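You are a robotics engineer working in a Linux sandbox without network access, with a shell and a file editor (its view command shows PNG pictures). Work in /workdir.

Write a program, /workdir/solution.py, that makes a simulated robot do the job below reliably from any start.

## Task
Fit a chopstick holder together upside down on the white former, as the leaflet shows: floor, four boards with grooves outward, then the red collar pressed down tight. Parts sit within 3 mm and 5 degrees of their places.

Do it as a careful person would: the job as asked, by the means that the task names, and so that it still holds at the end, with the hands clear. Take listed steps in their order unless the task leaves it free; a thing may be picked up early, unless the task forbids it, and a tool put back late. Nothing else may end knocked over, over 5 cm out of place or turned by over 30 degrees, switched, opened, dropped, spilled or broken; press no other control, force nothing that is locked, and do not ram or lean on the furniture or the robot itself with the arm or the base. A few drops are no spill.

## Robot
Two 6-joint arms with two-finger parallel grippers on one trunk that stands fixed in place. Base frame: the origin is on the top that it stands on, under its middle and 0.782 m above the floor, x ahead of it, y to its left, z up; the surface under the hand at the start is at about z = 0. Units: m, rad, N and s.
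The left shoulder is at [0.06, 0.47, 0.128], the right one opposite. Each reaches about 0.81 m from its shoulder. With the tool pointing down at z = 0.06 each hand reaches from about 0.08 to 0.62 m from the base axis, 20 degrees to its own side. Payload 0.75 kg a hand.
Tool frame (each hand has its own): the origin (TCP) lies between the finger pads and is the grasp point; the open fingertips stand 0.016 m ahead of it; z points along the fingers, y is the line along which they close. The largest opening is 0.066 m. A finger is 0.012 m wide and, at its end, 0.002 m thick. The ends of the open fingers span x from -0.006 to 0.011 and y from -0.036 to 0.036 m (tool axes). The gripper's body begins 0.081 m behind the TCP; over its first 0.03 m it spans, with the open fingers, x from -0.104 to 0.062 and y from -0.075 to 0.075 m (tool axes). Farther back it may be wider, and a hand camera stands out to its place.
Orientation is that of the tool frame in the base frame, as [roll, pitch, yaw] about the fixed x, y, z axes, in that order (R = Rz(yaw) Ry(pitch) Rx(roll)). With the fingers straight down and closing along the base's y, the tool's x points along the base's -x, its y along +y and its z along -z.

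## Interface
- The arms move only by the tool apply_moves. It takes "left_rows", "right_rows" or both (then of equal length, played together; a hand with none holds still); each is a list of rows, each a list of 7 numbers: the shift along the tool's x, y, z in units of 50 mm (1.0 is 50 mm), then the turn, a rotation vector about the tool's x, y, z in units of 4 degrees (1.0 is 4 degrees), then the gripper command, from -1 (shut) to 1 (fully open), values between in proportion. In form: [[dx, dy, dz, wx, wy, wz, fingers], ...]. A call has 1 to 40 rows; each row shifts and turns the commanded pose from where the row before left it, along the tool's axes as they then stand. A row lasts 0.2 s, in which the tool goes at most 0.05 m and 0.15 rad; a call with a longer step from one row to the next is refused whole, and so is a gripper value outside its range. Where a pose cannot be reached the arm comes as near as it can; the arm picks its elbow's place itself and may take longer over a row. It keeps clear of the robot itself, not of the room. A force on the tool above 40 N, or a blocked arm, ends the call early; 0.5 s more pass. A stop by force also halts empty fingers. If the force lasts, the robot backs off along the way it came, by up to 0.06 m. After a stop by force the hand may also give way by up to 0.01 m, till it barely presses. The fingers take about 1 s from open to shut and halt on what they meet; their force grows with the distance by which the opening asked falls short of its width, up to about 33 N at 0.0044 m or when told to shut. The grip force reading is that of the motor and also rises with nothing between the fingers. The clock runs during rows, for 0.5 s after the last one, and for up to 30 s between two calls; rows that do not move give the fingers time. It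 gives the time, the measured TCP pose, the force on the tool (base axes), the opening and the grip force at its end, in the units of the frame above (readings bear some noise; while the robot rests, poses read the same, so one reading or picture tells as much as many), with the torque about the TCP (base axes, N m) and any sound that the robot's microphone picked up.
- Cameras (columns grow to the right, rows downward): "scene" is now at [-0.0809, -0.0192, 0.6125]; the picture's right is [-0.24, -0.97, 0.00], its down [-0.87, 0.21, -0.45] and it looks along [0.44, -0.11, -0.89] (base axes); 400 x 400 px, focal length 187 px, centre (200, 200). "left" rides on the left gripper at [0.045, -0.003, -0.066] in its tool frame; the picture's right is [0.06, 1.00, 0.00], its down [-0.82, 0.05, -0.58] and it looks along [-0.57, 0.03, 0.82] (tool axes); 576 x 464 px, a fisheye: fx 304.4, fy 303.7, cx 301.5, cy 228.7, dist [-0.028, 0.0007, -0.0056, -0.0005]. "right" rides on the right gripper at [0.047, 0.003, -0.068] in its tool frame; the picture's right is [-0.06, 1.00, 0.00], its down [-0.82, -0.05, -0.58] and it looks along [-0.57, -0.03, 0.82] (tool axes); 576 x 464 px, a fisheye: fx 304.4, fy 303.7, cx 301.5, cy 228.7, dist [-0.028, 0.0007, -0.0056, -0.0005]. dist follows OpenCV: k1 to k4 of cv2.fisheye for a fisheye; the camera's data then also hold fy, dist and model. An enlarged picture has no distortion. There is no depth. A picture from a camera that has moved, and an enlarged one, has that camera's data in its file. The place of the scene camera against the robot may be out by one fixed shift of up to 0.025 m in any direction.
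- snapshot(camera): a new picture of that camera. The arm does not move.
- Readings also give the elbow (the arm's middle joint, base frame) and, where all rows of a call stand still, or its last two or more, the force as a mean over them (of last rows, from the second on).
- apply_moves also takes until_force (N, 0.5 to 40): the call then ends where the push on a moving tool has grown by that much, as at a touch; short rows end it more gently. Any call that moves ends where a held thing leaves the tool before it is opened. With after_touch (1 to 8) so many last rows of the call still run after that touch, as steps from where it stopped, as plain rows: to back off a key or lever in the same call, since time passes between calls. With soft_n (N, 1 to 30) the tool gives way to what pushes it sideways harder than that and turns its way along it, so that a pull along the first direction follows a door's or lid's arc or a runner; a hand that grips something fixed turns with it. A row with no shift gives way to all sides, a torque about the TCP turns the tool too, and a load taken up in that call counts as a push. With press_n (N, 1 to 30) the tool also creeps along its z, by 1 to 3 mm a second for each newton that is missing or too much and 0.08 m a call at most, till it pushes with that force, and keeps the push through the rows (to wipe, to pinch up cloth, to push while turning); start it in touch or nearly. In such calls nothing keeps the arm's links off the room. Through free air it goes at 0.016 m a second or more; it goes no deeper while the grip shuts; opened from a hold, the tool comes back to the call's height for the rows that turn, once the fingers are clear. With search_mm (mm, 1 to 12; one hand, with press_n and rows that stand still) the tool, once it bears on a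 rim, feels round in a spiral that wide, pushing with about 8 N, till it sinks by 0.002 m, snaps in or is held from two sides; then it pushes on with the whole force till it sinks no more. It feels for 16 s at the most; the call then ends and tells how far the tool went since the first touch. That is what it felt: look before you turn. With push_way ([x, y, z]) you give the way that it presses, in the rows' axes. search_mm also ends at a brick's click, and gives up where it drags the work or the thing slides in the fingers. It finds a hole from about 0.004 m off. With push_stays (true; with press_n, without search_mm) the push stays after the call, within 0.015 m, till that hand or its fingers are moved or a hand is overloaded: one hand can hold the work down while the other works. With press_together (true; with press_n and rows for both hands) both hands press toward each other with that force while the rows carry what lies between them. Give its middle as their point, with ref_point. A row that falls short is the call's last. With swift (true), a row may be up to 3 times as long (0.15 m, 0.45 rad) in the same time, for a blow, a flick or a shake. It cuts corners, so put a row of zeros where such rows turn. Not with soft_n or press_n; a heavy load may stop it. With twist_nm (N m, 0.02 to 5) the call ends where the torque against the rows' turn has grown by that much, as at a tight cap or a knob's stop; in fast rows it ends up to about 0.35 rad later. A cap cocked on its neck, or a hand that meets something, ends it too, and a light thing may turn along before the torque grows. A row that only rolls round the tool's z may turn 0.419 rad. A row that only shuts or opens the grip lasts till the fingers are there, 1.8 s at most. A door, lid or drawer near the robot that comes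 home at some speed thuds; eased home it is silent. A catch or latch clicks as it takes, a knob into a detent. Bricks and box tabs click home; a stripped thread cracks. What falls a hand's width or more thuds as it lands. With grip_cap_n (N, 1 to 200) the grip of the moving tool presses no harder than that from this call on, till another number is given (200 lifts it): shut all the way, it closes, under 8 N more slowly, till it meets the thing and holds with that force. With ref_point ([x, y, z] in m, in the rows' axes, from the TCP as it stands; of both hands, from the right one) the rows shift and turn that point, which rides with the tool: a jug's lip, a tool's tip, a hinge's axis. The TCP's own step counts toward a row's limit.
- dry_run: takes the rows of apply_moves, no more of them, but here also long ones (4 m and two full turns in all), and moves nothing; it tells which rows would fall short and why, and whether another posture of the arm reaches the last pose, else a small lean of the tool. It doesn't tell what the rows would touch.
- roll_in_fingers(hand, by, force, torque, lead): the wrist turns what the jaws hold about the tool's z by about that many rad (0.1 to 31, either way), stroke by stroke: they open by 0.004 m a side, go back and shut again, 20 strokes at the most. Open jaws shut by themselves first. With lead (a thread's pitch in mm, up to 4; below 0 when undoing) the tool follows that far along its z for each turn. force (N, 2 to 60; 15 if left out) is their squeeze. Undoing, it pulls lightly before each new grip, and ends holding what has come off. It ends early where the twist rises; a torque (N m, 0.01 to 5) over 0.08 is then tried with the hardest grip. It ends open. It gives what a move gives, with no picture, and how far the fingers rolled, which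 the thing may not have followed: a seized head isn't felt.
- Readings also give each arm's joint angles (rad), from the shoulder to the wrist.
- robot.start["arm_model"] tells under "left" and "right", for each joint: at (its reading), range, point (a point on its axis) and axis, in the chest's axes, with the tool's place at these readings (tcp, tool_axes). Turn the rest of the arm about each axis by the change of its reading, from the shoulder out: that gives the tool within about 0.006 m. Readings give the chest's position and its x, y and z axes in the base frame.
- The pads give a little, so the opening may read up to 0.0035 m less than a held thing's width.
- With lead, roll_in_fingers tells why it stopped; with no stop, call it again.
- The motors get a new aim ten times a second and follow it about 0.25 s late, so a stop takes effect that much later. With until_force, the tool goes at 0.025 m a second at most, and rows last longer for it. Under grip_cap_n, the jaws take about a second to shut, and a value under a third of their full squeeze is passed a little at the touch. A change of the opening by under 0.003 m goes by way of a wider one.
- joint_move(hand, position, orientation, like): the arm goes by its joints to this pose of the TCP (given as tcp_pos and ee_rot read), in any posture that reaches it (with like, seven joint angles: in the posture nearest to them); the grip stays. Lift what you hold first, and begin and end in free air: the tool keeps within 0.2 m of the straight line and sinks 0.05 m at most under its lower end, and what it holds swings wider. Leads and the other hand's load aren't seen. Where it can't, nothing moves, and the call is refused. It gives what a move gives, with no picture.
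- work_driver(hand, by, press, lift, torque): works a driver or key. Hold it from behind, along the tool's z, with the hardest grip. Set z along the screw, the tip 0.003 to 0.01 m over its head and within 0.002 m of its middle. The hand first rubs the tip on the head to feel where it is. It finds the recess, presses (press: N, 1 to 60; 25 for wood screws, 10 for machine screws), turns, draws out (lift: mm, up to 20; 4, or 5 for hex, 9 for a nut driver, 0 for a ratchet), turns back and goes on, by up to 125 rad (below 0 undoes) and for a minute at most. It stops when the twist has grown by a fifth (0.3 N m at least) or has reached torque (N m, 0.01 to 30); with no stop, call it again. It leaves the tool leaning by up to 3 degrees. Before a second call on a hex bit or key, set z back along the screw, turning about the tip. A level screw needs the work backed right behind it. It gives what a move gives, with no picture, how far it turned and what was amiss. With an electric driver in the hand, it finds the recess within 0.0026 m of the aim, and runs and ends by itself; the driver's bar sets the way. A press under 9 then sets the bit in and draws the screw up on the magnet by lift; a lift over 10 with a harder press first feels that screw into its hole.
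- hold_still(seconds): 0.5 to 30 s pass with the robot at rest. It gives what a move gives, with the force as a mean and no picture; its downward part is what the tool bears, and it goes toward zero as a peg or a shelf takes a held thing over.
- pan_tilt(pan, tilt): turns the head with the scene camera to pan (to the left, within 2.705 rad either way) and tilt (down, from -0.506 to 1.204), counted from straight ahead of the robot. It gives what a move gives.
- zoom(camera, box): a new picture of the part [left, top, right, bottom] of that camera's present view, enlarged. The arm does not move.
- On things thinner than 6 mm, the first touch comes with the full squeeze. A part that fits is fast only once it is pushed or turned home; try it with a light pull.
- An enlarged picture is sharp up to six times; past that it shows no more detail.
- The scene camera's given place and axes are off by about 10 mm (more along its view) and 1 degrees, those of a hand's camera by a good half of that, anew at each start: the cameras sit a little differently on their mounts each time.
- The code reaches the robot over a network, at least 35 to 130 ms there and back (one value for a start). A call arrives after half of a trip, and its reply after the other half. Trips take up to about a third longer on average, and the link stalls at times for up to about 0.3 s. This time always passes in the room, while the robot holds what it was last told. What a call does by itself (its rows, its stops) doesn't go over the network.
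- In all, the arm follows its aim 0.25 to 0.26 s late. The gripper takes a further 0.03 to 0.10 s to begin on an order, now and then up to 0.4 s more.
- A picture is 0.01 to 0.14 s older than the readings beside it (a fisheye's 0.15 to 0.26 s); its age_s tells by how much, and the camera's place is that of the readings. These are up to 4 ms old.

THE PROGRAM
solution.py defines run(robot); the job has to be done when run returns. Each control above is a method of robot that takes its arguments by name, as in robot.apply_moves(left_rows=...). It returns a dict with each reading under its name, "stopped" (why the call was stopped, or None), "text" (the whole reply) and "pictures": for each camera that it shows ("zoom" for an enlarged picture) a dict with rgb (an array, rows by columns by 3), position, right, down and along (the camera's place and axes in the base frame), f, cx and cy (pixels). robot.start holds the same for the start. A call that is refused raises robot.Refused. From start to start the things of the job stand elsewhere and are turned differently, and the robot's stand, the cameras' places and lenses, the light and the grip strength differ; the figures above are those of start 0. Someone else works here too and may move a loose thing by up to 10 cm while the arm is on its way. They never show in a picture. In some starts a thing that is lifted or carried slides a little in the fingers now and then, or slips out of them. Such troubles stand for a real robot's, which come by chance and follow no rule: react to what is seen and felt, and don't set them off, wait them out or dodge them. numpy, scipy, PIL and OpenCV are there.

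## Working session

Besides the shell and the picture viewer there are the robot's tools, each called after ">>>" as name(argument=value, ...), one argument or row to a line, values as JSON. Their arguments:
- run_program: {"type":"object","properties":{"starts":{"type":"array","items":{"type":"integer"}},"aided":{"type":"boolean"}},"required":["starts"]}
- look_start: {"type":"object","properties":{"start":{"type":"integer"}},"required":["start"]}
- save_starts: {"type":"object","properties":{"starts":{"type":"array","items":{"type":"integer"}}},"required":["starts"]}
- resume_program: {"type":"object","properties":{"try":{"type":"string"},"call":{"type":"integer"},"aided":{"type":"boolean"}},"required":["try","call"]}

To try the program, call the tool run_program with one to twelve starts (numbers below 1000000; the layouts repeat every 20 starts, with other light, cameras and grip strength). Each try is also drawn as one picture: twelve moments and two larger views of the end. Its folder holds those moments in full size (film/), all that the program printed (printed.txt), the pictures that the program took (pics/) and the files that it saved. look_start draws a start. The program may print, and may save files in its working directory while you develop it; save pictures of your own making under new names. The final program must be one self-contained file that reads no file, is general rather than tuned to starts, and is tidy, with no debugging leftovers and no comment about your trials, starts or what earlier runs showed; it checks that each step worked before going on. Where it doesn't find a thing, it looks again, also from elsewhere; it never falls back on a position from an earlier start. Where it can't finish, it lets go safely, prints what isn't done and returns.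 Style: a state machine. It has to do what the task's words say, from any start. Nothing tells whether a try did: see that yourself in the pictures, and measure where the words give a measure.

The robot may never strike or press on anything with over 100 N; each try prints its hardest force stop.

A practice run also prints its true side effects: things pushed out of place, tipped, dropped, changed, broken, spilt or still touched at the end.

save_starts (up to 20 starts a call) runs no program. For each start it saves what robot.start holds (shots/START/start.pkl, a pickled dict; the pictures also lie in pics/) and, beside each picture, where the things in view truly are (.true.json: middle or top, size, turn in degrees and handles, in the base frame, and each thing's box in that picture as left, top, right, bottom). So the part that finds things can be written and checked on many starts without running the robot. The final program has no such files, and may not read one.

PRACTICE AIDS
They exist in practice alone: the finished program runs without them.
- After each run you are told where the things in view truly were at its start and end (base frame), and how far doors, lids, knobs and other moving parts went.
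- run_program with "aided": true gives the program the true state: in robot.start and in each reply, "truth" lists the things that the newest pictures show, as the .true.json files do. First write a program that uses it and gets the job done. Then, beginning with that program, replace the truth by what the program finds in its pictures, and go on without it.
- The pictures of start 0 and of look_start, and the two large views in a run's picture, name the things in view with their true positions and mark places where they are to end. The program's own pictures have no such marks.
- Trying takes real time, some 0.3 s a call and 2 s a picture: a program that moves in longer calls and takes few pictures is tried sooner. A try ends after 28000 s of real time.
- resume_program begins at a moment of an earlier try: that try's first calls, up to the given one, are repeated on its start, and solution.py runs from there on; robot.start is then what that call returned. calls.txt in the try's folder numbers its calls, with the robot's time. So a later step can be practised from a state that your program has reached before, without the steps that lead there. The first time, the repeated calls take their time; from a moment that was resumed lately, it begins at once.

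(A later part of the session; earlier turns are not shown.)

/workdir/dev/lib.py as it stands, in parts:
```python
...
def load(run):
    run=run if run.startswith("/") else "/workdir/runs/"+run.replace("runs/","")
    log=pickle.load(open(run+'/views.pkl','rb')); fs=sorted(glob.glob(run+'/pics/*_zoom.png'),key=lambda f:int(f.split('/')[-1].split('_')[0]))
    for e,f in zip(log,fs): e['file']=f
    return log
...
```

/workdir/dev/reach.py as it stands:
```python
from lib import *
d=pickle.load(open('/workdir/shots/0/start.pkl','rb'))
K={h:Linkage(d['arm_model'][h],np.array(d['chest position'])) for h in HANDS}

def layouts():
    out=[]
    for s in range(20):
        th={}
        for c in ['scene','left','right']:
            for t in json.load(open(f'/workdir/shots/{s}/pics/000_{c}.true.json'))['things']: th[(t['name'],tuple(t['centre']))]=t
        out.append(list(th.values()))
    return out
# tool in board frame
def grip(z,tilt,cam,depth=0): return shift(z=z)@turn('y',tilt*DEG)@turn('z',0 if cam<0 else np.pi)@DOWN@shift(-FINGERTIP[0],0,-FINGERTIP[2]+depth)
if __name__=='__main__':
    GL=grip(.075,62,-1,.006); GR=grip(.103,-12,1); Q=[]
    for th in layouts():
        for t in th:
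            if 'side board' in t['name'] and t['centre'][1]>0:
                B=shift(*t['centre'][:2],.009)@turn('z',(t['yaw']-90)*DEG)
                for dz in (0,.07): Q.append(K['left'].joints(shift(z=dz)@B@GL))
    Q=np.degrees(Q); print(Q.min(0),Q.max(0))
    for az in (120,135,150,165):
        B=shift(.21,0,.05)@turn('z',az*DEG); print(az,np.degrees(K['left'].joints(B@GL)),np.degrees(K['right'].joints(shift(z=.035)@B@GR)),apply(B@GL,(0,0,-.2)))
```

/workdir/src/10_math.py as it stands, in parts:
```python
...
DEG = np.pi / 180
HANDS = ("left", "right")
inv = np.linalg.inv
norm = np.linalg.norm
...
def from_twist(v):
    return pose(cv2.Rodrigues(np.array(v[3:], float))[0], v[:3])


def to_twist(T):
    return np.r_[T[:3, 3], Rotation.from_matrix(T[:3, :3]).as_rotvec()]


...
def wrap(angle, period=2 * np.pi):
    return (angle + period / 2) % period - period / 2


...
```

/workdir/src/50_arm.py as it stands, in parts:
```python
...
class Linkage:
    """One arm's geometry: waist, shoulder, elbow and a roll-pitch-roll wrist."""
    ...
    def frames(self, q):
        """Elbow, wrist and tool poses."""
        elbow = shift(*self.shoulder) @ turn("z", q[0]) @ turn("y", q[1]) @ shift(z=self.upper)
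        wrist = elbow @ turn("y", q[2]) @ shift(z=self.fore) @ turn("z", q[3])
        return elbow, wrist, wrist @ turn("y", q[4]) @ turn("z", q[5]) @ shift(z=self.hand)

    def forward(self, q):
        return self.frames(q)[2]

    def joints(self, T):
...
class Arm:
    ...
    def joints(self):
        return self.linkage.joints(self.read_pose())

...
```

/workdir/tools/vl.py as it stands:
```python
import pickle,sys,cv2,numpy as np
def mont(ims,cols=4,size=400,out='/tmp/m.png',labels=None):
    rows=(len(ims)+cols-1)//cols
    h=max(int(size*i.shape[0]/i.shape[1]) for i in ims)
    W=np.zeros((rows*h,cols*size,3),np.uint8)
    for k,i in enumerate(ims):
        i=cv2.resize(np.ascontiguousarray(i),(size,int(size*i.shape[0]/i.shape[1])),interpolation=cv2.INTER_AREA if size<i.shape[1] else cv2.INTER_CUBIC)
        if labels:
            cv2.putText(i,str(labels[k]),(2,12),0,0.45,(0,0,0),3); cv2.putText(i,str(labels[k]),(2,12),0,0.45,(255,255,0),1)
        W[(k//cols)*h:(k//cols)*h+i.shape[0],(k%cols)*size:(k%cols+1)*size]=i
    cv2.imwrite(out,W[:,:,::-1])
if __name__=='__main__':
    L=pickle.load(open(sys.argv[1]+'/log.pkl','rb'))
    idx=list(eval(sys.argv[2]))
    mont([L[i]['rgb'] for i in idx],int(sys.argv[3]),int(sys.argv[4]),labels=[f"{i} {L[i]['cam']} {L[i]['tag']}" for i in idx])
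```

```bash
cd /workdir; grep -E 'REVIEW|>> (lean|place)' runs/016_start2/out.txt | sed 's/REVIEW \[[^]]*\]/R/; s/call.*//' | tail -22 | cut -c1-170; grep -B4 '>> review collar' runs/016_start2/out.txt | grep -v '\. pic' | head -4;  cat > /tmp/lag.py <<'E'
import sys; sys.path.insert(0,'/workdir/dev')
from lib import *
np.set_printoptions(precision=1)
for run in sys.argv[1:]:
  M=pickle.load(open(f'/workdir/runs/{run}/moves.pkl','rb'))
  for hand in HANDS:
    for name,sel in (('fast',lambda m:len(m['aims'])>=3 and abs(m['aims'][-1]-m['aims'][-2]).max()>.04),('slow',lambda m:len(m['aims'])>=3 and abs(m['aims'][-1]-m['aims'][-2]).max()<=.04),('nudge',lambda m:len(m['aims'])==1)):
        ms=[m for m in M if m['hand']==hand and sel(m) and m['tag'] not in('recover','finish','press_collar') and abs(m['force'][2])<5]
        if len(ms)<4: continue
        lag=np.array([wrap(m['a1']-m['q1']) for m in ms])*1e3
        if name=='nudge': D=np.array([wrap(m['q1']-m['q0']) for m in ms]); ok=abs(D)>.0025
        else:
            D=np.array([wrap(m['aims'][-1]-m['aims'][-3]) for m in ms]); D2=np.array([wrap(m['aims'][-1]-m['aims'][-2]) for m in ms]); ok=(abs(D)>(0.04 if name=='fast' else .012))&(D*D2>0)
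        f=lambda s:' '.join('%5.1f±%3.1f'%(np.median(lag[k,j]),lag[k,j].std()) if (k:=ok[:,j]&(D[:,j]*s>0)).sum()>1 else '    -    ' for j in range(6))
        print(run[4:],hand[0],name.ljust(5),'up',f(1),'| dn',f(-1))
E
python3 /tmp/lag.py 016_start2 016_start7
```

```text
   R
>> place_board right narrow board 
   R [3.3 1.8 -0.8|-0.4 3.0 -0.1]
>> lean_board left narrow board 
   R [0.2 1.3 -0.2|-0.3 0.2 -0.1]
>> place_board left narrow board 
   R [0.1 1.4 0.1|-0.3 0.2 -0.1] [-0.0 0.0 0.2|0.0 -0.1 -0.0]
>> place_board near wide board 
   R [0.5 1.4 -0.2|-0.2 0.4 0.0] [-0.2 -0.0 0.2|-0.0 -0.3 -0.0] [3.4 0.6 0.2|-0.1 3.1 0.0]
>> lean_board far wide board 
   R [0.2 2.0 -0.1|-0.4 0.2 0.0] [-0.1 -0.8 -0.2|0.1 -0.1 0.0] [-0.3 -0.0 0.4|-0.0 -0.3 0.1]
>> place_board far wide board 
   R [13.8 -0.6 -1.9|-0.1 13.7 -0.1] [0.2 -0.1 -0.1|0.0 0.3 -0.0] [3.6 -0.5 0.1|0.1 3.3 -0.1] [16.5 0.4 -0.6|-0.1 15.8 -0.2]
>> lean_board collar 
   R [0.1 0.4 0.0|-0.1 0.1 -0.1] [0.1 -0.3 0.2|0.1 0.1 0.0] [3.3 -0.3 0.2|0.0 3.0 0.1] [17.0 0.5 -1.0|-0.1 16.3 -0.1]
>> lean_board collar 
   R [0.7 0.8 -0.1|-0.2 0.6 -0.1] [-0.1 -0.9 -0.0|0.2 -0.1 0.1] [-0.3 0.1 0.5|-0.0 -0.4 0.1] [17.3 0.0 -1.5|0.2 16.7 -0.0]
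>> lean_board collar 
   R [3.1 -0.1 -0.0|-0.1 2.9 0.0] [0.3 0.0 -0.2|-0.0 0.3 0.1] [0.1 -0.6 0.6|0.1 0.1 0.0] [0.1 0.5 0.1|-0.0 0.1 0.0]
>> place_collar collar 
   R [-0.3 0.7 -0.2|-0.1 -0.2 -0.0] [0.5 -0.8 -0.2|0.1 0.4 -0.1] [-0.3 -0.7 0.6|0.1 -0.3 -0.0] [0.5 0.7 0.2|-0.1 0.5 0.0] [-0.7 0.3 1.7|-0.2 -0.5 -0.0]
   R [-0.1 0.6 -0.7|-0.1 0.0 -0.0] [0.2 -0.7 -0.5|0.1 0.2 -0.1] [-0.4 -0.3 0.6|0.0 -0.4 -0.0] [0.5 0.3 0.3|-0.0 0.4 -0.0] [-0.6 0.2 -1.2|0.2 -1.7 -0.0]
    = held vs seat [0.2 -1.1 0.4 | 0.2 2.7 -0.3] [0.7, -0.2, 7.7]
    # grip right 65.9 F 0.0 moved [-0.9 -0.4 1.6 | 0.1 -0.1 -0.4] call 293
>> review collar call 294 pic 87 t 451.6
--
start2 l fast  up     -       0.7±1.8  -2.7±4.0   5.2±3.9     -       6.1±5.4 | dn     -     -15.7±1.3     -      -1.9±4.0  -2.7±0.5     -    
start2 l slow  up     -      -0.5±3.3  -4.1±4.3   5.9±6.4   2.0±4.1   6.2±3.7 | dn   0.7±2.7 -29.6±6.1 -12.3±1.8   0.1±3.5   2.8±2.4  -1.3±4.9
start2 l nudge up   2.7±1.1  -3.9±1.7  -1.9±0.3   7.4±2.9   2.0±0.1   1.7±3.8 | dn     -     -28.1±3.1 -15.0±4.2   5.5±0.9     -      -1.3±2.9
start2 r fast  up     -      -2.9±4.0  -2.5±7.9   5.1±0.2   4.5±2.6   2.6±2.8 | dn   2.5±2.8 -33.9±8.2 -17.8±4.2  -4.2±2.7  -5.5±6.4  -4.5±3.7
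start2 r slow  up   4.7±0.3  -1.8±3.4  -2.2±6.4   3.8±0.2   3.5±3.7   1.8±4.0 | dn  -4.4±5.1 -27.3±4.7 -16.0±7.1     -      -2.8±4.5   1.3±6.2
start2 r nudge up   3.9±5.6  -6.2±3.0  -2.9±4.3   1.8±2.9   1.6±4.2   4.6±6.5 | dn   1.3±5.0 -31.9±9.4 -16.4±5.5  -0.2±5.8  -1.1±3.0   0.2±5.5
start7 l fast  up     -      -3.0±1.6  -0.3±2.3   2.0±4.1     -      11.6±3.2 | dn     -     -22.4±0.1 -16.9±2.1  -0.6±3.4  -2.5±0.9  -2.6±3.2
start7 l slow  up     -      -5.8±2.5   0.8±1.6   1.0±4.3   2.0±1.8   4.8±4.3 | dn  -3.9±3.3 -25.2±2.6 -14.0±2.2   1.2±4.6  -1.1±2.0   0.3±5.2
start7 l nudge up     -         -         -         -       1.4±0.7   0.3±2.9 | dn     -         -         -       4.2±0.7     -       3.7±0.4
start7 r fast  up  -6.1±3.0 -10.4±8.5   0.7±11.0   4.8±0.4  -2.4±7.5  -3.1±5.8 | dn     -     -45.1±8.0  -1.2±12.4  -3.0±4.2  -2.4±8.7  -7.1±4.5
start7 r slow  up     -      -9.9±3.6   6.9±9.2   1.2±2.2   1.7±12.7   0.1±5.3 | dn -15.6±9.4 -29.9±9.5  -8.8±10.9     -      -2.1±9.7  -3.8±10.3
start7 r nudge up  -6.1±12.5 -14.5±5.9  10.5±10.0   1.5±2.4  -0.5±9.5  -4.5±14.9 | dn -10.8±15.4 -44.8±11.4  -1.5±10.2   0.4±3.4  -3.7±8.1  -9.2±14.9
```

```bash
cd /workdir && cat > /tmp/off3.py <<'E'
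import sys; sys.path.insert(0,'/workdir/dev')
from lib import *
from reach import K
np.set_printoptions(precision=1)
for run in sys.argv[1:]:
  M=pickle.load(open(f'/workdir/runs/{run}/moves.pkl','rb')); L=K['right']
  for m in M:
    if m['hand']=='right' and (m['tag']=='review' or m['call']<9):
        A,Q=L.forward(m['a1']),L.forward(m['q1']); print(m['call'],(A[:3,3]-Q[:3,3])*1e3,to_twist(A@inv(Q))[3:]*1e3,wrap(m['a1']-m['q1'])*1e3,np.sign(m['aims'][-1]-m['aims'][-2]).astype(int),'q6 %.1f'%m['q1'][5])
E
python3 /tmp/off3.py 016_start7 016_start2; grep -n joint_move runs/016_start7/calls.txt | cut -c1-200
```

```text
5 [-2.8  0.5  4.6] [ -0.6 -15.8  -2.7] [ -0.3 -17.3  -1.4   1.4   3.    2.6] [ 1  0  0 -1  0  1] q6 -0.1
8 [2.9 4.1 6.4] [15.1 -5.1 -1.5] [ -2.4  12.4 -41.8   2.6  13.7  -0.6] [ 0 -1  1 -1 -1  0] q6 1.1
78 [-0.2  2.7  7.5] [ 15.9 -15.4   2.8] [  5.8  -7.3 -10.4  -8.4  -2.1   4.2] [-1  0  0 -1 -1 -1] q6 -1.9
110 [ 0.2  0.6 18.1] [ 40.6 -20.    3.2] [  0.6 -32.   -6.6  -1.8  -7.   -0.6] [-1  1 -1 -1  0 -1] q6 -1.9
119 [0.8 1.8 6.8] [ 18.6 -12.3   6.3] [  1.1 -10.4  -3.7  -3.4  -9.   -2.8] [-1  1 -1  1  0 -1] q6 -1.9
175 [-1.2 -4.1 15.6] [ 33.  -21.3   1.5] [ -5.9 -41.6  15.3   8.1 -10.2 -11.9] [ 0  1  1  1 -1  0] q6 2.5
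188 [-0.7 -1.8 13.4] [ 29.5 -24.   -5.2] [ -0.5 -34.2  11.4   0.1 -16.    0.3] [ 0  0  0 -1  0 -1] q6 2.5
242 [ 0.6 -0.6  5.1] [ 9.7 -5.6  0.1] [-2.1 -6.3 -6.9  2.1  2.7 -0.9] [-1  1 -1  1  1  1] q6 1.0
253 [-0.4 -3.4  8.8] [ 17.  -10.7  -1.4] [ -4.5 -38.2  39.3  -0.8 -18.9 -10.4] [ 0  0  0  0  0 -1] q6 1.0
409 [ 1.  -5.6 18.1] [ 35.1 -20.5  -6.5] [ -4.8 -46.1  13.6  -5.3  -7.2   4.1] [-1  1 -1  1  0 -1] q6 -1.9
419 [ 1.5 -2.3 11.8] [18.8 -9.6  1.6] [ -6.4 -12.8 -18.2   5.4  12.1  -2.9] [ 0  0  0 -1  0  1] q6 1.0
428 [ 1.4 -4.3 18.2] [ 26.9 -16.8   0.9] [ -4.9 -36.2  -2.4  -3.    5.4  -7.5] [-1  0 -1  0  1  0] q6 -1.9
439 [ 3.6 -0.5 11.3] [ 16.9 -11.    9.8] [ -7.2 -13.9 -14.1   0.1   3.2 -18.9] [-1  0  0  1 -1  0] q6 -1.9
519 [ 2.3 -1.8 13.5] [15.7 -9.5  4.6] [ -6.1   6.4 -60.1   6.9  36.8   3.4] [0 0 0 1 1 1] q6 1.0
529 [ 3.6 -6.1 19.7] [ 30.  -19.9  -0.4] [-10.4 -41.4   1.3  -3.9   1.7 -10.9] [0 0 0 0 0 0] q6 -1.9
588 [ 4.5 -3.1 10.7] [ 13.4 -16.1   7.1] [ -8.7 -19.5  -2.5  -6.3  -1.2 -16.1] [ 0  1 -1  0  1 -1] q6 -1.9
607 [ 3.9 -6.1 18.5] [ 27.4 -18.5  10.6] [-12.2 -41.    4.3  -1.3  -2.2 -23.4] [0 0 0 0 0 0] q6 -1.9
5 [3.  1.7 7.3] [ -0.5 -29.    0.2] [  5.9  -5.9 -19.7   3.2  -3.1   6.2] [-1 -1  1  1 -1 -1] q6 -0.1
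8 [-0.   3.9  4.4] [10.5 -8.9  2. ] [  6.3   0.8 -15.5  -0.7   1.    4.3] [ 1 -1  1 -1 -1  1] q6 0.9
69 [0.9 1.2 5.6] [ 15.5 -10.4  -0.9] [-0.4 -8.1 -8.9  0.6 -1.6  0.8] [-1  0  0 -1  0 -1] q6 -0.6
100 [ 2.5 -0.   6.2] [ 11.7 -17.2  -2.5] [-1.6 -9.  -9.2 -7.1 -1.2  1. ] [-1  1 -1 -1  1  0] q6 -0.6
109 [0.9 0.3 7. ] [ 12.4 -14.2  -1.3] [  0.5 -10.5  -9.1  -4.1   1.6   1.5] [1 0 0 1 0 1] q6 -0.6
166 [-1.4 -0.1 11.1] [ 23.6 -22.7   4.6] [  0.2 -26.7  -0.3   4.9  -3.6  -7. ] [ 0  0  0 -1  1  0] q6 2.2
217 [-0.   2.9  6.5] [  7.4 -11.4   2.9] [  5.7  -2.6 -20.2  -0.4   8.1   5.8] [0 0 0 0 0 0] q6 0.7
225 [1.  2.  6.9] [ 18.1 -10.4   4.7] [ -0.5  -5.6 -16.    5.9   3.5  -4.7] [ 0  1 -1  0  1  1] q6 0.7
295 [-0.8 -0.2 12.8] [ 26.1 -17.5   2. ] [  2.6 -27.3  -5.2  -2.2   1.4   0.6] [-1 -1  1  1 -1 -1] q6 -2.0
304 [1.9 3.4 7.5] [  6.2 -15.    2.4] [  4.4   5.5 -35.4  -8.8  16.3  -0.2] [1 0 0 1 0 0] q6 -0.6
313 [-0.4  5.9  8.4] [16.8 -7.1  8.7] [  7.8   3.1 -33.9   9.   14.2   3.4] [ 1  1 -1  1  1  1] q6 0.7
324 [ 0.2  0.5 12.1] [ 21.4 -23.8  -1.2] [  5.6 -22.2  -8.  -11.7   1.8   8.5] [ 1 -1  1  1 -1  0] q6 -2.0
366 [1.9 2.1 7.1] [  4.5 -17.1  -1.4] [  3.6   1.6 -27.7 -10.6  13.1   3.3] [ 1  0  1  1 -1 -1] q6 -0.6
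381 [1.5 2.8 7.6] [  4.2 -18.3   0.3] [  5.7   2.3 -30.5 -11.7  14.8   3.5] [ 1  1 -1 -1  0  1] q6 -0.6
1:1 0.8 s joint_move
3:3 3.5 s joint_move
```

```bash
cd /workdir && cat > /tmp/off4.py <<'E'
import sys; sys.path.insert(0,'/workdir/dev')
from lib import *
from reach import K
np.set_printoptions(precision=1)
run=sys.argv[1]
M=pickle.load(open(f'/workdir/runs/{run}/moves.pkl','rb')); L=K['right']
ms=[m for m in M if m['hand']=='right']
# force reading vs lag: waist torque / stiffness tells the true lag
last=None;acc=[]
for m in ms+[dict(tag='end')]:
    if m['tag']!=last and acc:
        a=np.array(acc); 
        if len(a)>3: print(last.ljust(13),int(a[0,0]),len(a),'d',a[:,1:4].mean(0),'rot',a[:,4:7].mean(0),'F',a[:,7:10].mean(0),'elbow min %.2f q5 max %.2f'%(a[:,10].min(),a[:,11].max()))
        acc=[]
    last=m['tag']
    if last=='end': break
    A,Q=L.forward(m['a1']),L.forward(m['q1']); am=m['aims'] if len(m['aims']) else m['a1'][None]
    acc.append(np.r_[m['call'],(A[:3,3]-Q[:3,3])*1e3,to_twist(A@inv(Q))[3:]*1e3,m['force'],am[:,2].min(),am[:,4].max()])
E
python3 /tmp/off4.py 016_start7; python3 - <<'E'
import pickle,numpy as np
np.set_printoptions(suppress=True,precision=1,linewidth=200)
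M=pickle.load(open('/workdir/runs/016_start7/moves.pkl','rb'))
for m in M:
    if 288<=m['call']<=299 or 536<=m['call']<=548: print(m['call'],len(m['aims']),'lead0',(m['a1']-m['q0'])*1e3,'moved',(m['q1']-m['q0'])*1e3,'lag',(m['a1']-m['q1'])*1e3,m['force'])
E
```

```text
calibrate     5 8 d [-0.   0.5  8.5] rot [ 14.3 -13.8   1. ] F [-0.2 -0.8 -1.2] elbow min 0.48 q5 max 1.75
pick          46 19 d [ 1.   3.5 22. ] rot [ 37.2 -12.9  -2.4] F [ 0.7  2.4 -0.9] elbow min 0.43 q5 max 1.67
place_floor   69 6 d [ 0.5  0.2 11.4] rot [ 22.4 -13.7  -0.8] F [1.5 2.1 0.2] elbow min 0.30 q5 max 1.47
pick          80 9 d [-0.1 -0.5  7.3] rot [ 12.9 -16.   -2.7] F [1.4 1.4 0.6] elbow min 1.09 q5 max 1.35
place_board   93 13 d [0.6 0.4 7.8] rot [ 17.6 -11.   -3.3] F [-0.3  0.3  0.8] elbow min 1.01 q5 max 1.61
lean_board    112 7 d [ 1.1  0.5 11.5] rot [ 25.2 -16.4  -1.2] F [ 0.2 -0.2 -0.5] elbow min 1.10 q5 max 1.45
hand_over     134 7 d [-1.3 -3.1 13.9] rot [28.5 -9.9 -0.1] F [1.6 4.1 0.6] elbow min 0.55 q5 max 1.82
place_board   150 21 d [ 0.4 -2.  14.9] rot [ 26.6 -17.9  -2.7] F [1.  1.9 0.4] elbow min 0.50 q5 max 1.73
lean_board    177 11 d [ 0.5 -1.7 13. ] rot [ 22.6 -14.6  -1.7] F [ 0.9  1.4 -0.3] elbow min 0.51 q5 max 1.70
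hand_over     207 7 d [ 0.2 -3.  16.5] rot [ 35.6 -13.5  -5.9] F [1.1 3.8 0. ] elbow min 0.56 q5 max 1.81
place_board   223 15 d [ 0.7 -1.3 10.4] rot [ 21.7 -15.2  -2.1] F [0.7 1.2 0.7] elbow min 0.86 q5 max 1.58
lean_board    244 8 d [ 1.9 -1.4 10.8] rot [ 22.4 -12.8  -0.7] F [-1.1 -0.8 -0.6] elbow min 0.35 q5 max 1.99
hand_over     267 9 d [-2.1 -4.8 18.2] rot [37.5 -9.5  0.1] F [1.6 4.4 0.5] elbow min 0.56 q5 max 1.82
place_board   285 71 d [-0.4 -5.  -2.9] rot [-5.8  6.5  1.2] F [-0.2  0.  12.7] elbow min 0.66 q5 max 1.66
place_board   368 35 d [ 1.2 -3.  16.9] rot [ 25.8 -18.7   0.3] F [ 0.7  1.1 -0.7] elbow min 0.28 q5 max 1.80
lean_board    411 8 d [ 2.2 -3.7 17.5] rot [ 32.9 -16.1  -1.1] F [ 0.5  1.5 -0.8] elbow min 1.04 q5 max 1.48
lean_board    421 7 d [ 0.8 -1.9 15.6] rot [ 24.  -12.7   4.8] F [ 0.3 -0.5 -0.2] elbow min 0.37 q5 max 1.98
lean_board    430 9 d [ 3.4 -1.3 13.9] rot [ 24.1 -14.1   2.6] F [-0.1 -0.3 -0.2] elbow min 1.12 q5 max 1.45
pick          441 12 d [ 5.5 -1.3  6. ] rot [ 7.4 -6.2 -0.1] F [-0.2 -0.1  0. ] elbow min 1.10 q5 max 1.41
place_collar  457 17 d [ 3.  -2.4 14.2] rot [ 23.9 -12.7   2. ] F [ 0.2  0.4 -0.4] elbow min 1.09 q5 max 1.54
place_collar  480 15 d [ 3.1 -3.5 15.3] rot [ 23.9 -14.4   1.8] F [ 0.   0.6 -0.6] elbow min 0.88 q5 max 1.79
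place_collar  502 4 d [ 2.8 -3.7 16.1] rot [ 20.7 -17.    0.9] F [ 0.3  0.5 -1.1] elbow min 0.81 q5 max 1.88
recover       509 8 d [ 4.6 -2.3  6.4] rot [ 6.7 -6.9  0.6] F [-0.2 -0.1  1.3] elbow min 0.75 q5 max 1.93
lean_board    521 7 d [ 3.  -3.1 19.3] rot [ 25.1 -18.4   5.8] F [ 1.6  1.2 -0.4] elbow min 0.33 q5 max 2.01
pick          536 22 d [ 7.1 -3.6  5.3] rot [  8.8 -11.1   1.4] F [-0.1 -0.1 -0.4] elbow min 1.63 q5 max 1.69
place_collar  563 19 d [ 5.4 -4.8 13. ] rot [ 22.2 -15.4   1.5] F [ 0.4  1.3 -0.5] elbow min 1.16 q5 max 1.44
press_collar  590 17 d [ 4.3 -4.6  1.1] rot [ 4.6 -4.6  5.6] F [-1.3 -1.8 10.5] elbow min 0.86 q5 max 1.55
289 3 lead0 [ -41.9   45.8 -118.4  192.1  180.4  -45.8] moved [ -34.    73.6 -134.7  187.4  188.8  -41.7] lag [ -7.9 -27.8  16.4   4.8  -8.5  -4.1] [-3.9, -5.1, -2.4]
291 2 lead0 [ 14.8 -97.2 130.7   2.5 -73.8  17.9] moved [ 19.2 -41.6 107.7  -0.7 -65.9  21.8] lag [ -4.4 -55.6  22.9   3.2  -7.9  -3.9] [5.6, 7.2, 0.0]
292 1 lead0 [ -8.2 -65.2  29.1   3.5  -9.2  -7.2] moved [ -0.3 -10.5   5.4   0.5   0.7   0. ] lag [ -7.9 -54.7  23.8   3.   -9.9  -7.2] [3.6, 7.0, 0.8]
293 1 lead0 [-11.4 -50.6  24.7   2.8 -11.9 -10.5] moved [-1.8 -1.7  9.   1.9 -8.2 -3.3] lag [ -9.5 -48.9  15.6   0.8  -3.7  -7.2] [5.0, 6.8, 1.5]
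294 1 lead0 [-11.2 -36.2  -4.6  -2.3   2.5  -7.2] moved [-2.6 -0.6 -8.  -1.7  4.  -0.2] lag [ -8.6 -35.6   3.4  -0.6  -1.4  -7. ] [-1.5, -1.9, -2.8]
295 1 lead0 [ -5.7 -19.8   3.2  -1.1   0.8  -6.7] moved [-0.2  4.6 -8.4 -2.7  8.  -0. ] lag [ -5.5 -24.4  11.6   1.7  -7.1  -6.7] [-3.7, -5.2, -1.0]
296 1 lead0 [ -2.1 -31.5  24.2   4.3 -12.8  -6.5] moved [ 0.7  2.3  2.3  0.  -1.1  0.5] lag [ -2.9 -33.9  21.8   4.2 -11.7  -6.9] [2.3, 3.5, 0.7]
297 1 lead0 [ -2.4 -49.3  27.7   6.5 -16.4  -7.2] moved [ 3.7  1.2  4.9  0.5 -7.3  4.2] lag [ -6.1 -50.5  22.8   6.   -9.  -11.4] [4.6, 6.3, 1.2]
298 1 lead0 [ -9.3 -55.5  23.7   7.8  -4.9 -15.9] moved [-0.1 -3.5  5.   5.3  0.4 -9.7] lag [ -9.2 -52.   18.7   2.5  -5.3  -6.1] [3.6, 4.8, -0.3]
299 1 lead0 [-12.4 -53.4   2.5  -2.8  -3.    1.8] moved [-4.3 -3.1 -3.7 -1.2  0.6  8. ] lag [ -8.1 -50.3   6.2  -1.7  -3.6  -6.2] [1.0, 0.7, -3.1]
536 9 lead0 [ 864.1 -162.8  721.8   -5.6 -562.4  165.7] moved [ 910.9 -158.6  723.1   -6.7 -565.8  214.1] lag [-46.8  -4.2  -1.3   1.1   3.3 -48.3] [-0.3, -0.7, 2.1]
538 5 lead0 [ -72.   101.    82.9    6.  -181.   -60.7] moved [ -33.1  109.1   82.2    7.8 -184.8  -25.1] lag [-38.9  -8.1   0.7  -1.8   3.9 -35.6] [0.0, -0.4, 2.5]
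539 1 lead0 [-52.5 -10.1   1.1  -4.5   1.2 -50. ] moved [-6.   1.9  2.7 -5.2 -7.9 -3.2] lag [-46.5 -12.   -1.6   0.6   9.1 -46.9] [-0.2, -0.1, 2.9]
540 1 lead0 [-46.5 -23.6 -11.    3.1  16.  -46.9] moved [-4.1 -2.2 -0.5  2.8  3.7 -8.7] lag [-42.5 -21.4 -10.5   0.2  12.2 -38.2] [0.8, 1.1, -2.5]
541 1 lead0 [-42.5 -22.1 -16.7  -0.3  13.8 -38.2] moved [ 0.1 -4.4 -0.6 -2.3  0.9  8.5] lag [-42.6 -17.6 -16.1   2.   12.8 -46.7] [1.2, 1.7, -2.2]
542 1 lead0 [-42.6  -5.5 -17.3   3.9  13.4 -46.7] moved [ 4.5 -0.8 -0.2 -0.4  0.8  8.8] lag [-47.1  -4.6 -17.1   4.3  12.6 -55.5] [-0.4, -1.9, -0.1]
543 1 lead0 [-47.1   0.6 -18.    6.6  12.4 -55.5] moved [-0.4 10.3 -1.4  4.3 -0.1 -6.9] lag [-46.7  -9.7 -16.6   2.3  12.4 -48.6] [-1.5, -1.1, 0.4]
544 1 lead0 [-46.7 -35.5 -15.   -0.7  12.3 -48.6] moved [  0.5 -16.    0.1  -2.8  -0.    0.1] lag [-47.2 -19.5 -15.1   2.1  12.3 -48.7] [1.6, 0.6, -2.3]
545 1 lead0 [-47.2   1.  -14.    3.   12.2 -48.7] moved [-0.4  7.9  0.2  1.2 -1.2  0.9] lag [-46.8  -6.8 -14.3   1.8  13.4 -49.5] [-1.4, -1.7, -0.5]
546 1 lead0 [-46.8  -3.9 -14.1   1.2  14.5 -49.5] moved [0. 0. 0. 0. 0. 0.] lag [-46.8  -3.9 -14.1   1.2  14.5 -49.5] [-1.5, -0.3, 0.0]
547 1 lead0 [-46.8  -0.9 -13.9   0.6  15.6 -49.5] moved [-1.8  8.1 -1.7 -0.6  3.9 -3.2] lag [-45.   -9.  -12.2   1.2  11.7 -46.3] [-1.2, -0.5, -0.1]
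548 1 lead0 [-45.  -34.8  -5.3   1.5   7.5 -46.3] moved [ -1.1 -18.3   0.3  -1.2  -4.1  -1.6] lag [-43.9 -16.5  -5.6   2.7  11.6 -44.7] [2.3, 1.7, -0.3]
```

```bash
cd /workdir && cat > /tmp/off5.py <<'E'
import sys; sys.path.insert(0,'/workdir/dev')
from lib import *
np.set_printoptions(precision=1)
for run,s in (('016_start7',7),('016_start2',2)):
  d=pickle.load(open(f'/workdir/shots/{s}/start.pkl','rb')); L=Linkage(d['arm_model']['right'],np.array(d['chest position']))
  M=pickle.load(open(f'/workdir/runs/{run}/moves.pkl','rb'))
  ms=[m for m in M if m['hand']=='right']; U=np.r_[[.05]*3,[4*DEG]*3]
  def tiny(a,b):
      return lambda r:r*np.r_[[norm(r[:3])>a]*3,[norm(r[3:])>b]*3]
  H={'r2':lambda r:r.round(2),'r3':lambda r:r.round(3),'tiny.01':tiny(.01,.01),'tiny.02':tiny(.02,.02),'scale':lambda r:r*np.r_[[1]*3,[1.001]*3]}
  for name,h in H.items():
    A=L.forward(ms[0]['a0']); B=A.copy(); out=[]
    for m in ms:
        for q in m['aims']:
            aim=L.forward(q); v=to_twist(inv(A)@aim); count=int(max(norm(v[:3])/.048,norm(v[3:])/.145))+1
            for left in range(count,0,-1):
                v=to_twist(inv(A)@aim)/left; A=A@from_twist(v); B=B@from_twist(h(v/U)*U)
        Q=L.forward(m['q1']); out.append(np.r_[(A[:3,3]-B[:3,3])*1e3,wrap(L.joints(B)-m['q1'])[0]*1e3,wrap(L.joints(A)-m['q1'])[0]*1e3])
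    out=np.array(out); print(run,name,out[len(out)//3,:3],out[2*len(out)//3,:3],out[-1,:3],'waist lag std',out[:,3:].std(0))
E
python3 /tmp/off5.py
```

```text
016_start7 r2 [-6.4 -8.6  8.5] [ 0.8 -8.2  7.9] [ 19.2 -13.    4.3] waist lag std [25.1 11.4]
016_start7 r3 [-0.7  1.6  0.5] [-1.2  1.6  0.1] [-1.9  2.9  0.5] waist lag std [15.9 11.4]
016_start7 tiny.01 [-0.4 -3.3  0.7] [-0.1 -4.   1.4] [-1.2 -4.8 -0.8] waist lag std [ 8.  11.4]
016_start7 tiny.02 [33.4 -6.9  7.9] [28.1 -6.7 21.1] [ 6.6 -3.3 24.8] waist lag std [37.8 11.4]
016_start7 scale [-0.1  0.1 -0.1] [-0.3  0.1  0.1] [-1.8  1.   1.6] waist lag std [13.9 11.4]
016_start2 r2 [-3.2  0.  -1.2] [-6.3  0.1  0.3] [-6.4  1.1 10.5] waist lag std [9.5 4.5]
016_start2 r3 [ 0.1  0.4 -0.2] [-0.5 -0.  -0.4] [-1.1 -1.5 -2. ] waist lag std [6.5 4.5]
016_start2 tiny.01 [-0.1  0.2 -0.3] [-0.  -0.4 -0.1] [-3.2  1.4  1.7] waist lag std [3.5 4.5]
016_start2 tiny.02 [-1.5  7.7  2.1] [10.3  6.3  2.5] [-17.2  39.6   9.3] waist lag std [57.4  4.5]
016_start2 scale [ 0.1  0.1 -0.2] [ 0.4 -0.  -0.1] [-0.1  0.6  0.7] waist lag std [3.9 4.5]
```

```bash
cd /workdir && cat > /tmp/off6.py <<'E'
import sys; sys.path.insert(0,'/workdir/dev')
from lib import *
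np.set_printoptions(precision=1)
U=np.r_[[.05]*3,[4*DEG]*3]; D=[]
for run,s in (('016_start7',7),('016_start2',2),('015_start2',2)):
  d=pickle.load(open(f'/workdir/shots/{s}/start.pkl','rb')); L=Linkage(d['arm_model']['right'],np.array(d['chest position']))
  ms=[m for m in pickle.load(open(f'/workdir/runs/{run}/moves.pkl','rb')) if m['hand']=='right']
  A=L.forward(ms[0]['a0'])
  for m in ms:
        m['rows']=[]
        for q in m['aims']:
            aim=L.forward(q); v=to_twist(inv(A)@aim); count=int(max(norm(v[:3])/.048,norm(v[3:])/.145))+1
            for left in range(count,0,-1):
                v=to_twist(inv(A)@aim)/left; A=A@from_twist(v); m['rows'].append(v/U)
  D.append((L,ms))
H={'none':lambda r:r}
for t in (.001,.002,.004,.006,.01,.02):
    H['s%g'%t]=lambda r,t=t:r*np.r_[[norm(r[:3])>t]*3,1,1,1]
    H['t%g'%t]=lambda r,t=t:r*np.r_[1,1,1,[norm(r[3:])>t]*3]
    H['b%g'%t]=lambda r,t=t:r*(abs(r).max()>t)
    H['c%g'%t]=lambda r,t=t:r*(abs(r)>t)
for name,h in H.items():
    o=[]
    for L,ms in D:
        B=L.forward(ms[0]['a0']); out=[]
        for m in ms:
            for r in m['rows']: B=B@from_twist(h(r)*U)
            out.append(wrap(L.joints(B)-m['q1'])*1e3)
        o.append(np.std(out,axis=0)[[0,2,5]])
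    print(name,np.ravel(o),end=' | ' if name[0] in 'sb' else '\n')
L,ms=D[0]
print([(m['call'],int(wrap(m['a1']-m['q1'])[0]*1e3*norm((L.frames(m['q1'])[1][:3,3]-L.shoulder)[:2])*10)/10) for m in ms][::4])
E
python3 /tmp/off6.py
```

```text
none [11.4 16.9 12.2  4.5  9.2  6.   6.2 12.5 10.3]
s0.001 [11.5 16.9 12.2  4.5  9.2  6.   6.2 12.5 10.3] | t0.001 [11.4 16.9 12.2  4.5  9.2  6.   6.2 12.5 10.3]
b0.001 [11.4 16.9 12.2  4.5  9.2  6.   6.2 12.5 10.3] | c0.001 [ 8.1 16.2  7.4  3.9  9.3  5.1  6.2 11.7 10. ]
s0.002 [11.5 16.9 12.2  4.5  9.2  6.   6.3 12.8 10.5] | t0.002 [10.4 16.8 10.4  4.4  9.   5.6  6.4 12.5 10.7]
b0.002 [11.4 16.9 12.2  4.5  9.2  6.   6.2 12.5 10.3] | c0.002 [12.8 18.4 13.   5.8 10.4  6.9  6.3 12.2  9.6]
s0.004 [11.8 16.7 12.6  4.7  9.3  6.2  6.3 12.7 10.5] | t0.004 [11.7 16.8 12.6  4.9  9.   7.   6.2 12.2 10.4]
b0.004 [11.7 16.9 12.4  4.5  9.2  6.   6.2 12.5 10.3] | c0.004 [ 5.1 16.   4.8  3.7 10.4  4.7  5.9 12.4  9.6]
s0.006 [ 8.  18.1  9.   3.8  8.9  5.2  6.  12.4 10.3] | t0.006 [11.9 16.7 13.1  4.9  9.1  7.2  6.2 12.2 10.4]
b0.006 [11.7 16.9 12.4  4.5  9.2  6.   6.2 12.5 10.3] | c0.006 [ 7.4 22.8  7.6  7.1 11.5  7.5  6.5 14.6 10.4]
s0.01 [ 7.3 17.8  8.2  3.5  8.7  4.9  5.8 12.  10. ] | t0.01 [11.8 16.8 13.2  4.2  9.8  4.5  6.2 12.2 10.4]
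b0.01 [ 9.4 20.4 11.9  4.2  9.6  5.9  6.2 12.5 10.4] | c0.01 [13.3 36.7 14.3  8.6 13.9  9.3 14.7 33.9 24.7]
s0.02 [37.1 67.  39.3 56.1 50.8 57.4 24.5 50.1 37.8] | t0.02 [ 7.1 25.2 11.8  4.3  9.6  5.8  9.8 12.8 15. ]
b0.02 [38.1 61.5 37.1 54.1 47.4 52.4 17.7 32.8 24.3] | c0.02 [40.5 82.  40.3 66.6 52.  66.9 50.9 91.3 87.8]
[(5, 0.0), (14, 0.1), (46, 0.0), (51, -1.3), (55, 0.0), (60, 2.0), (64, 0.3), (71, -2.2), (77, -0.3), (83, 0.0), (88, -1.1), (94, 1.0), (100, 0.1), (105, -0.9), (110, 0.2), (115, 3.8), (119, 0.5), (137, 1.1), (143, 0.1), (155, -2.2), (159, -1.5), (164, 0.3), (168, 0.4), (173, -0.7), (178, 0.2), (182, -0.6), (186, 1.5), (207, 0.4), (213, -1.0), (224, -1.5), (230, -1.0), (234, -1.8), (240, 1.4), (245, -0.7), (250, -4.6), (255, -3.8), (271, 0.6), (276, 1.2), (289, -4.1), (294, -4.3), (298, -4.7), (303, 0.7), (307, 3.5), (311, 4.6), (316, -3.0), (320, -9.0), (324, -10.2), (329, -5.5), (333, -6.3), (337, 0.5), (342, 2.9), (346, -5.2), (350, -2.6), (355, -1.1), (359, -8.8), (363, -2.8), (372, -1.7), (376, -0.6), (380, -2.8), (385, -2.7), (390, -4.1), (394, -0.8), (399, -5.1), (403, -3.1), (408, -1.9), (413, -3.9), (417, -0.5), (422, -1.9), (426, -5.6), (431, -5.3), (435, -0.1), (439, -3.2), (445, -4.5), (450, -4.9), (455, -4.3), (461, -4.9), (465, -4.8), (470, -3.0), (474, -7.5), (482, -3.2), (487, -2.6), (492, -5.2), (496, -6.7), (504, -2.8), (510, -4.6), (514, -5.7), (521, -3.4), (526, -5.2), (531, -6.2), (540, -7.0), (544, -7.7), (548, -7.2), (553, -6.5), (558, -7.3), (565, -4.7), (569, -6.3), (574, -7.1), (579, -5.7), (586, -5.8), (591, -4.5), (595, -5.9), (599, -6.2), (603, -6.0), (607, -5.5)]
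```

```bash
cd /workdir && ls -la && wc -l src/*.py dev/*.py
```

```text
total 120
drwxr-xr-x 10 agent agent  4096 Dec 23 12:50 .
drwxr-xr-x 22 root  root   4096 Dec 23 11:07 ..
-rw-r--r--  1 agent agent    35 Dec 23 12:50 .gitignore
drwxr-xr-x  2 agent agent  4096 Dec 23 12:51 __pycache__
drwxr-xr-x  2 agent agent  4096 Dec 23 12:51 dev
drwxr-xr-x  2 agent agent  4096 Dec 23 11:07 pics
drwxr-xr-x 26 agent agent  4096 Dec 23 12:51 runs
drwxr-xr-x 22 agent agent  4096 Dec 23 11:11 shots
-rw-r--r--  1 agent agent 72957 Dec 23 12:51 solution.py
drwxr-xr-x  2 agent agent  4096 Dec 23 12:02 src
drwxr-xr-x  3 agent agent  4096 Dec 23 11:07 start0
drwxr-xr-x  2 agent agent  4096 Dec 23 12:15 tools
    81 src/10_math.py
   298 src/30_vision.py
   122 src/40_shapes.py
   335 src/50_arm.py
   125 src/60_parts.py
   622 src/70_job.py
    45 dev/base0.py
    30 dev/exp_cal.py
     7 dev/exp_leaf.py
    34 dev/exp_sync.py
    32 dev/exp_under.py
    42 dev/fit_fing.py
    58 dev/fit_former.py
    36 dev/fit_kin.py
    46 dev/fit_parts.py
    56 dev/geo.py
    75 dev/hooks.py
   343 dev/job_draft.py
    15 dev/kin.py
    47 dev/lib.py
    30 dev/plan.py
    24 dev/reach.py
    16 dev/show.py
  2519 total
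```

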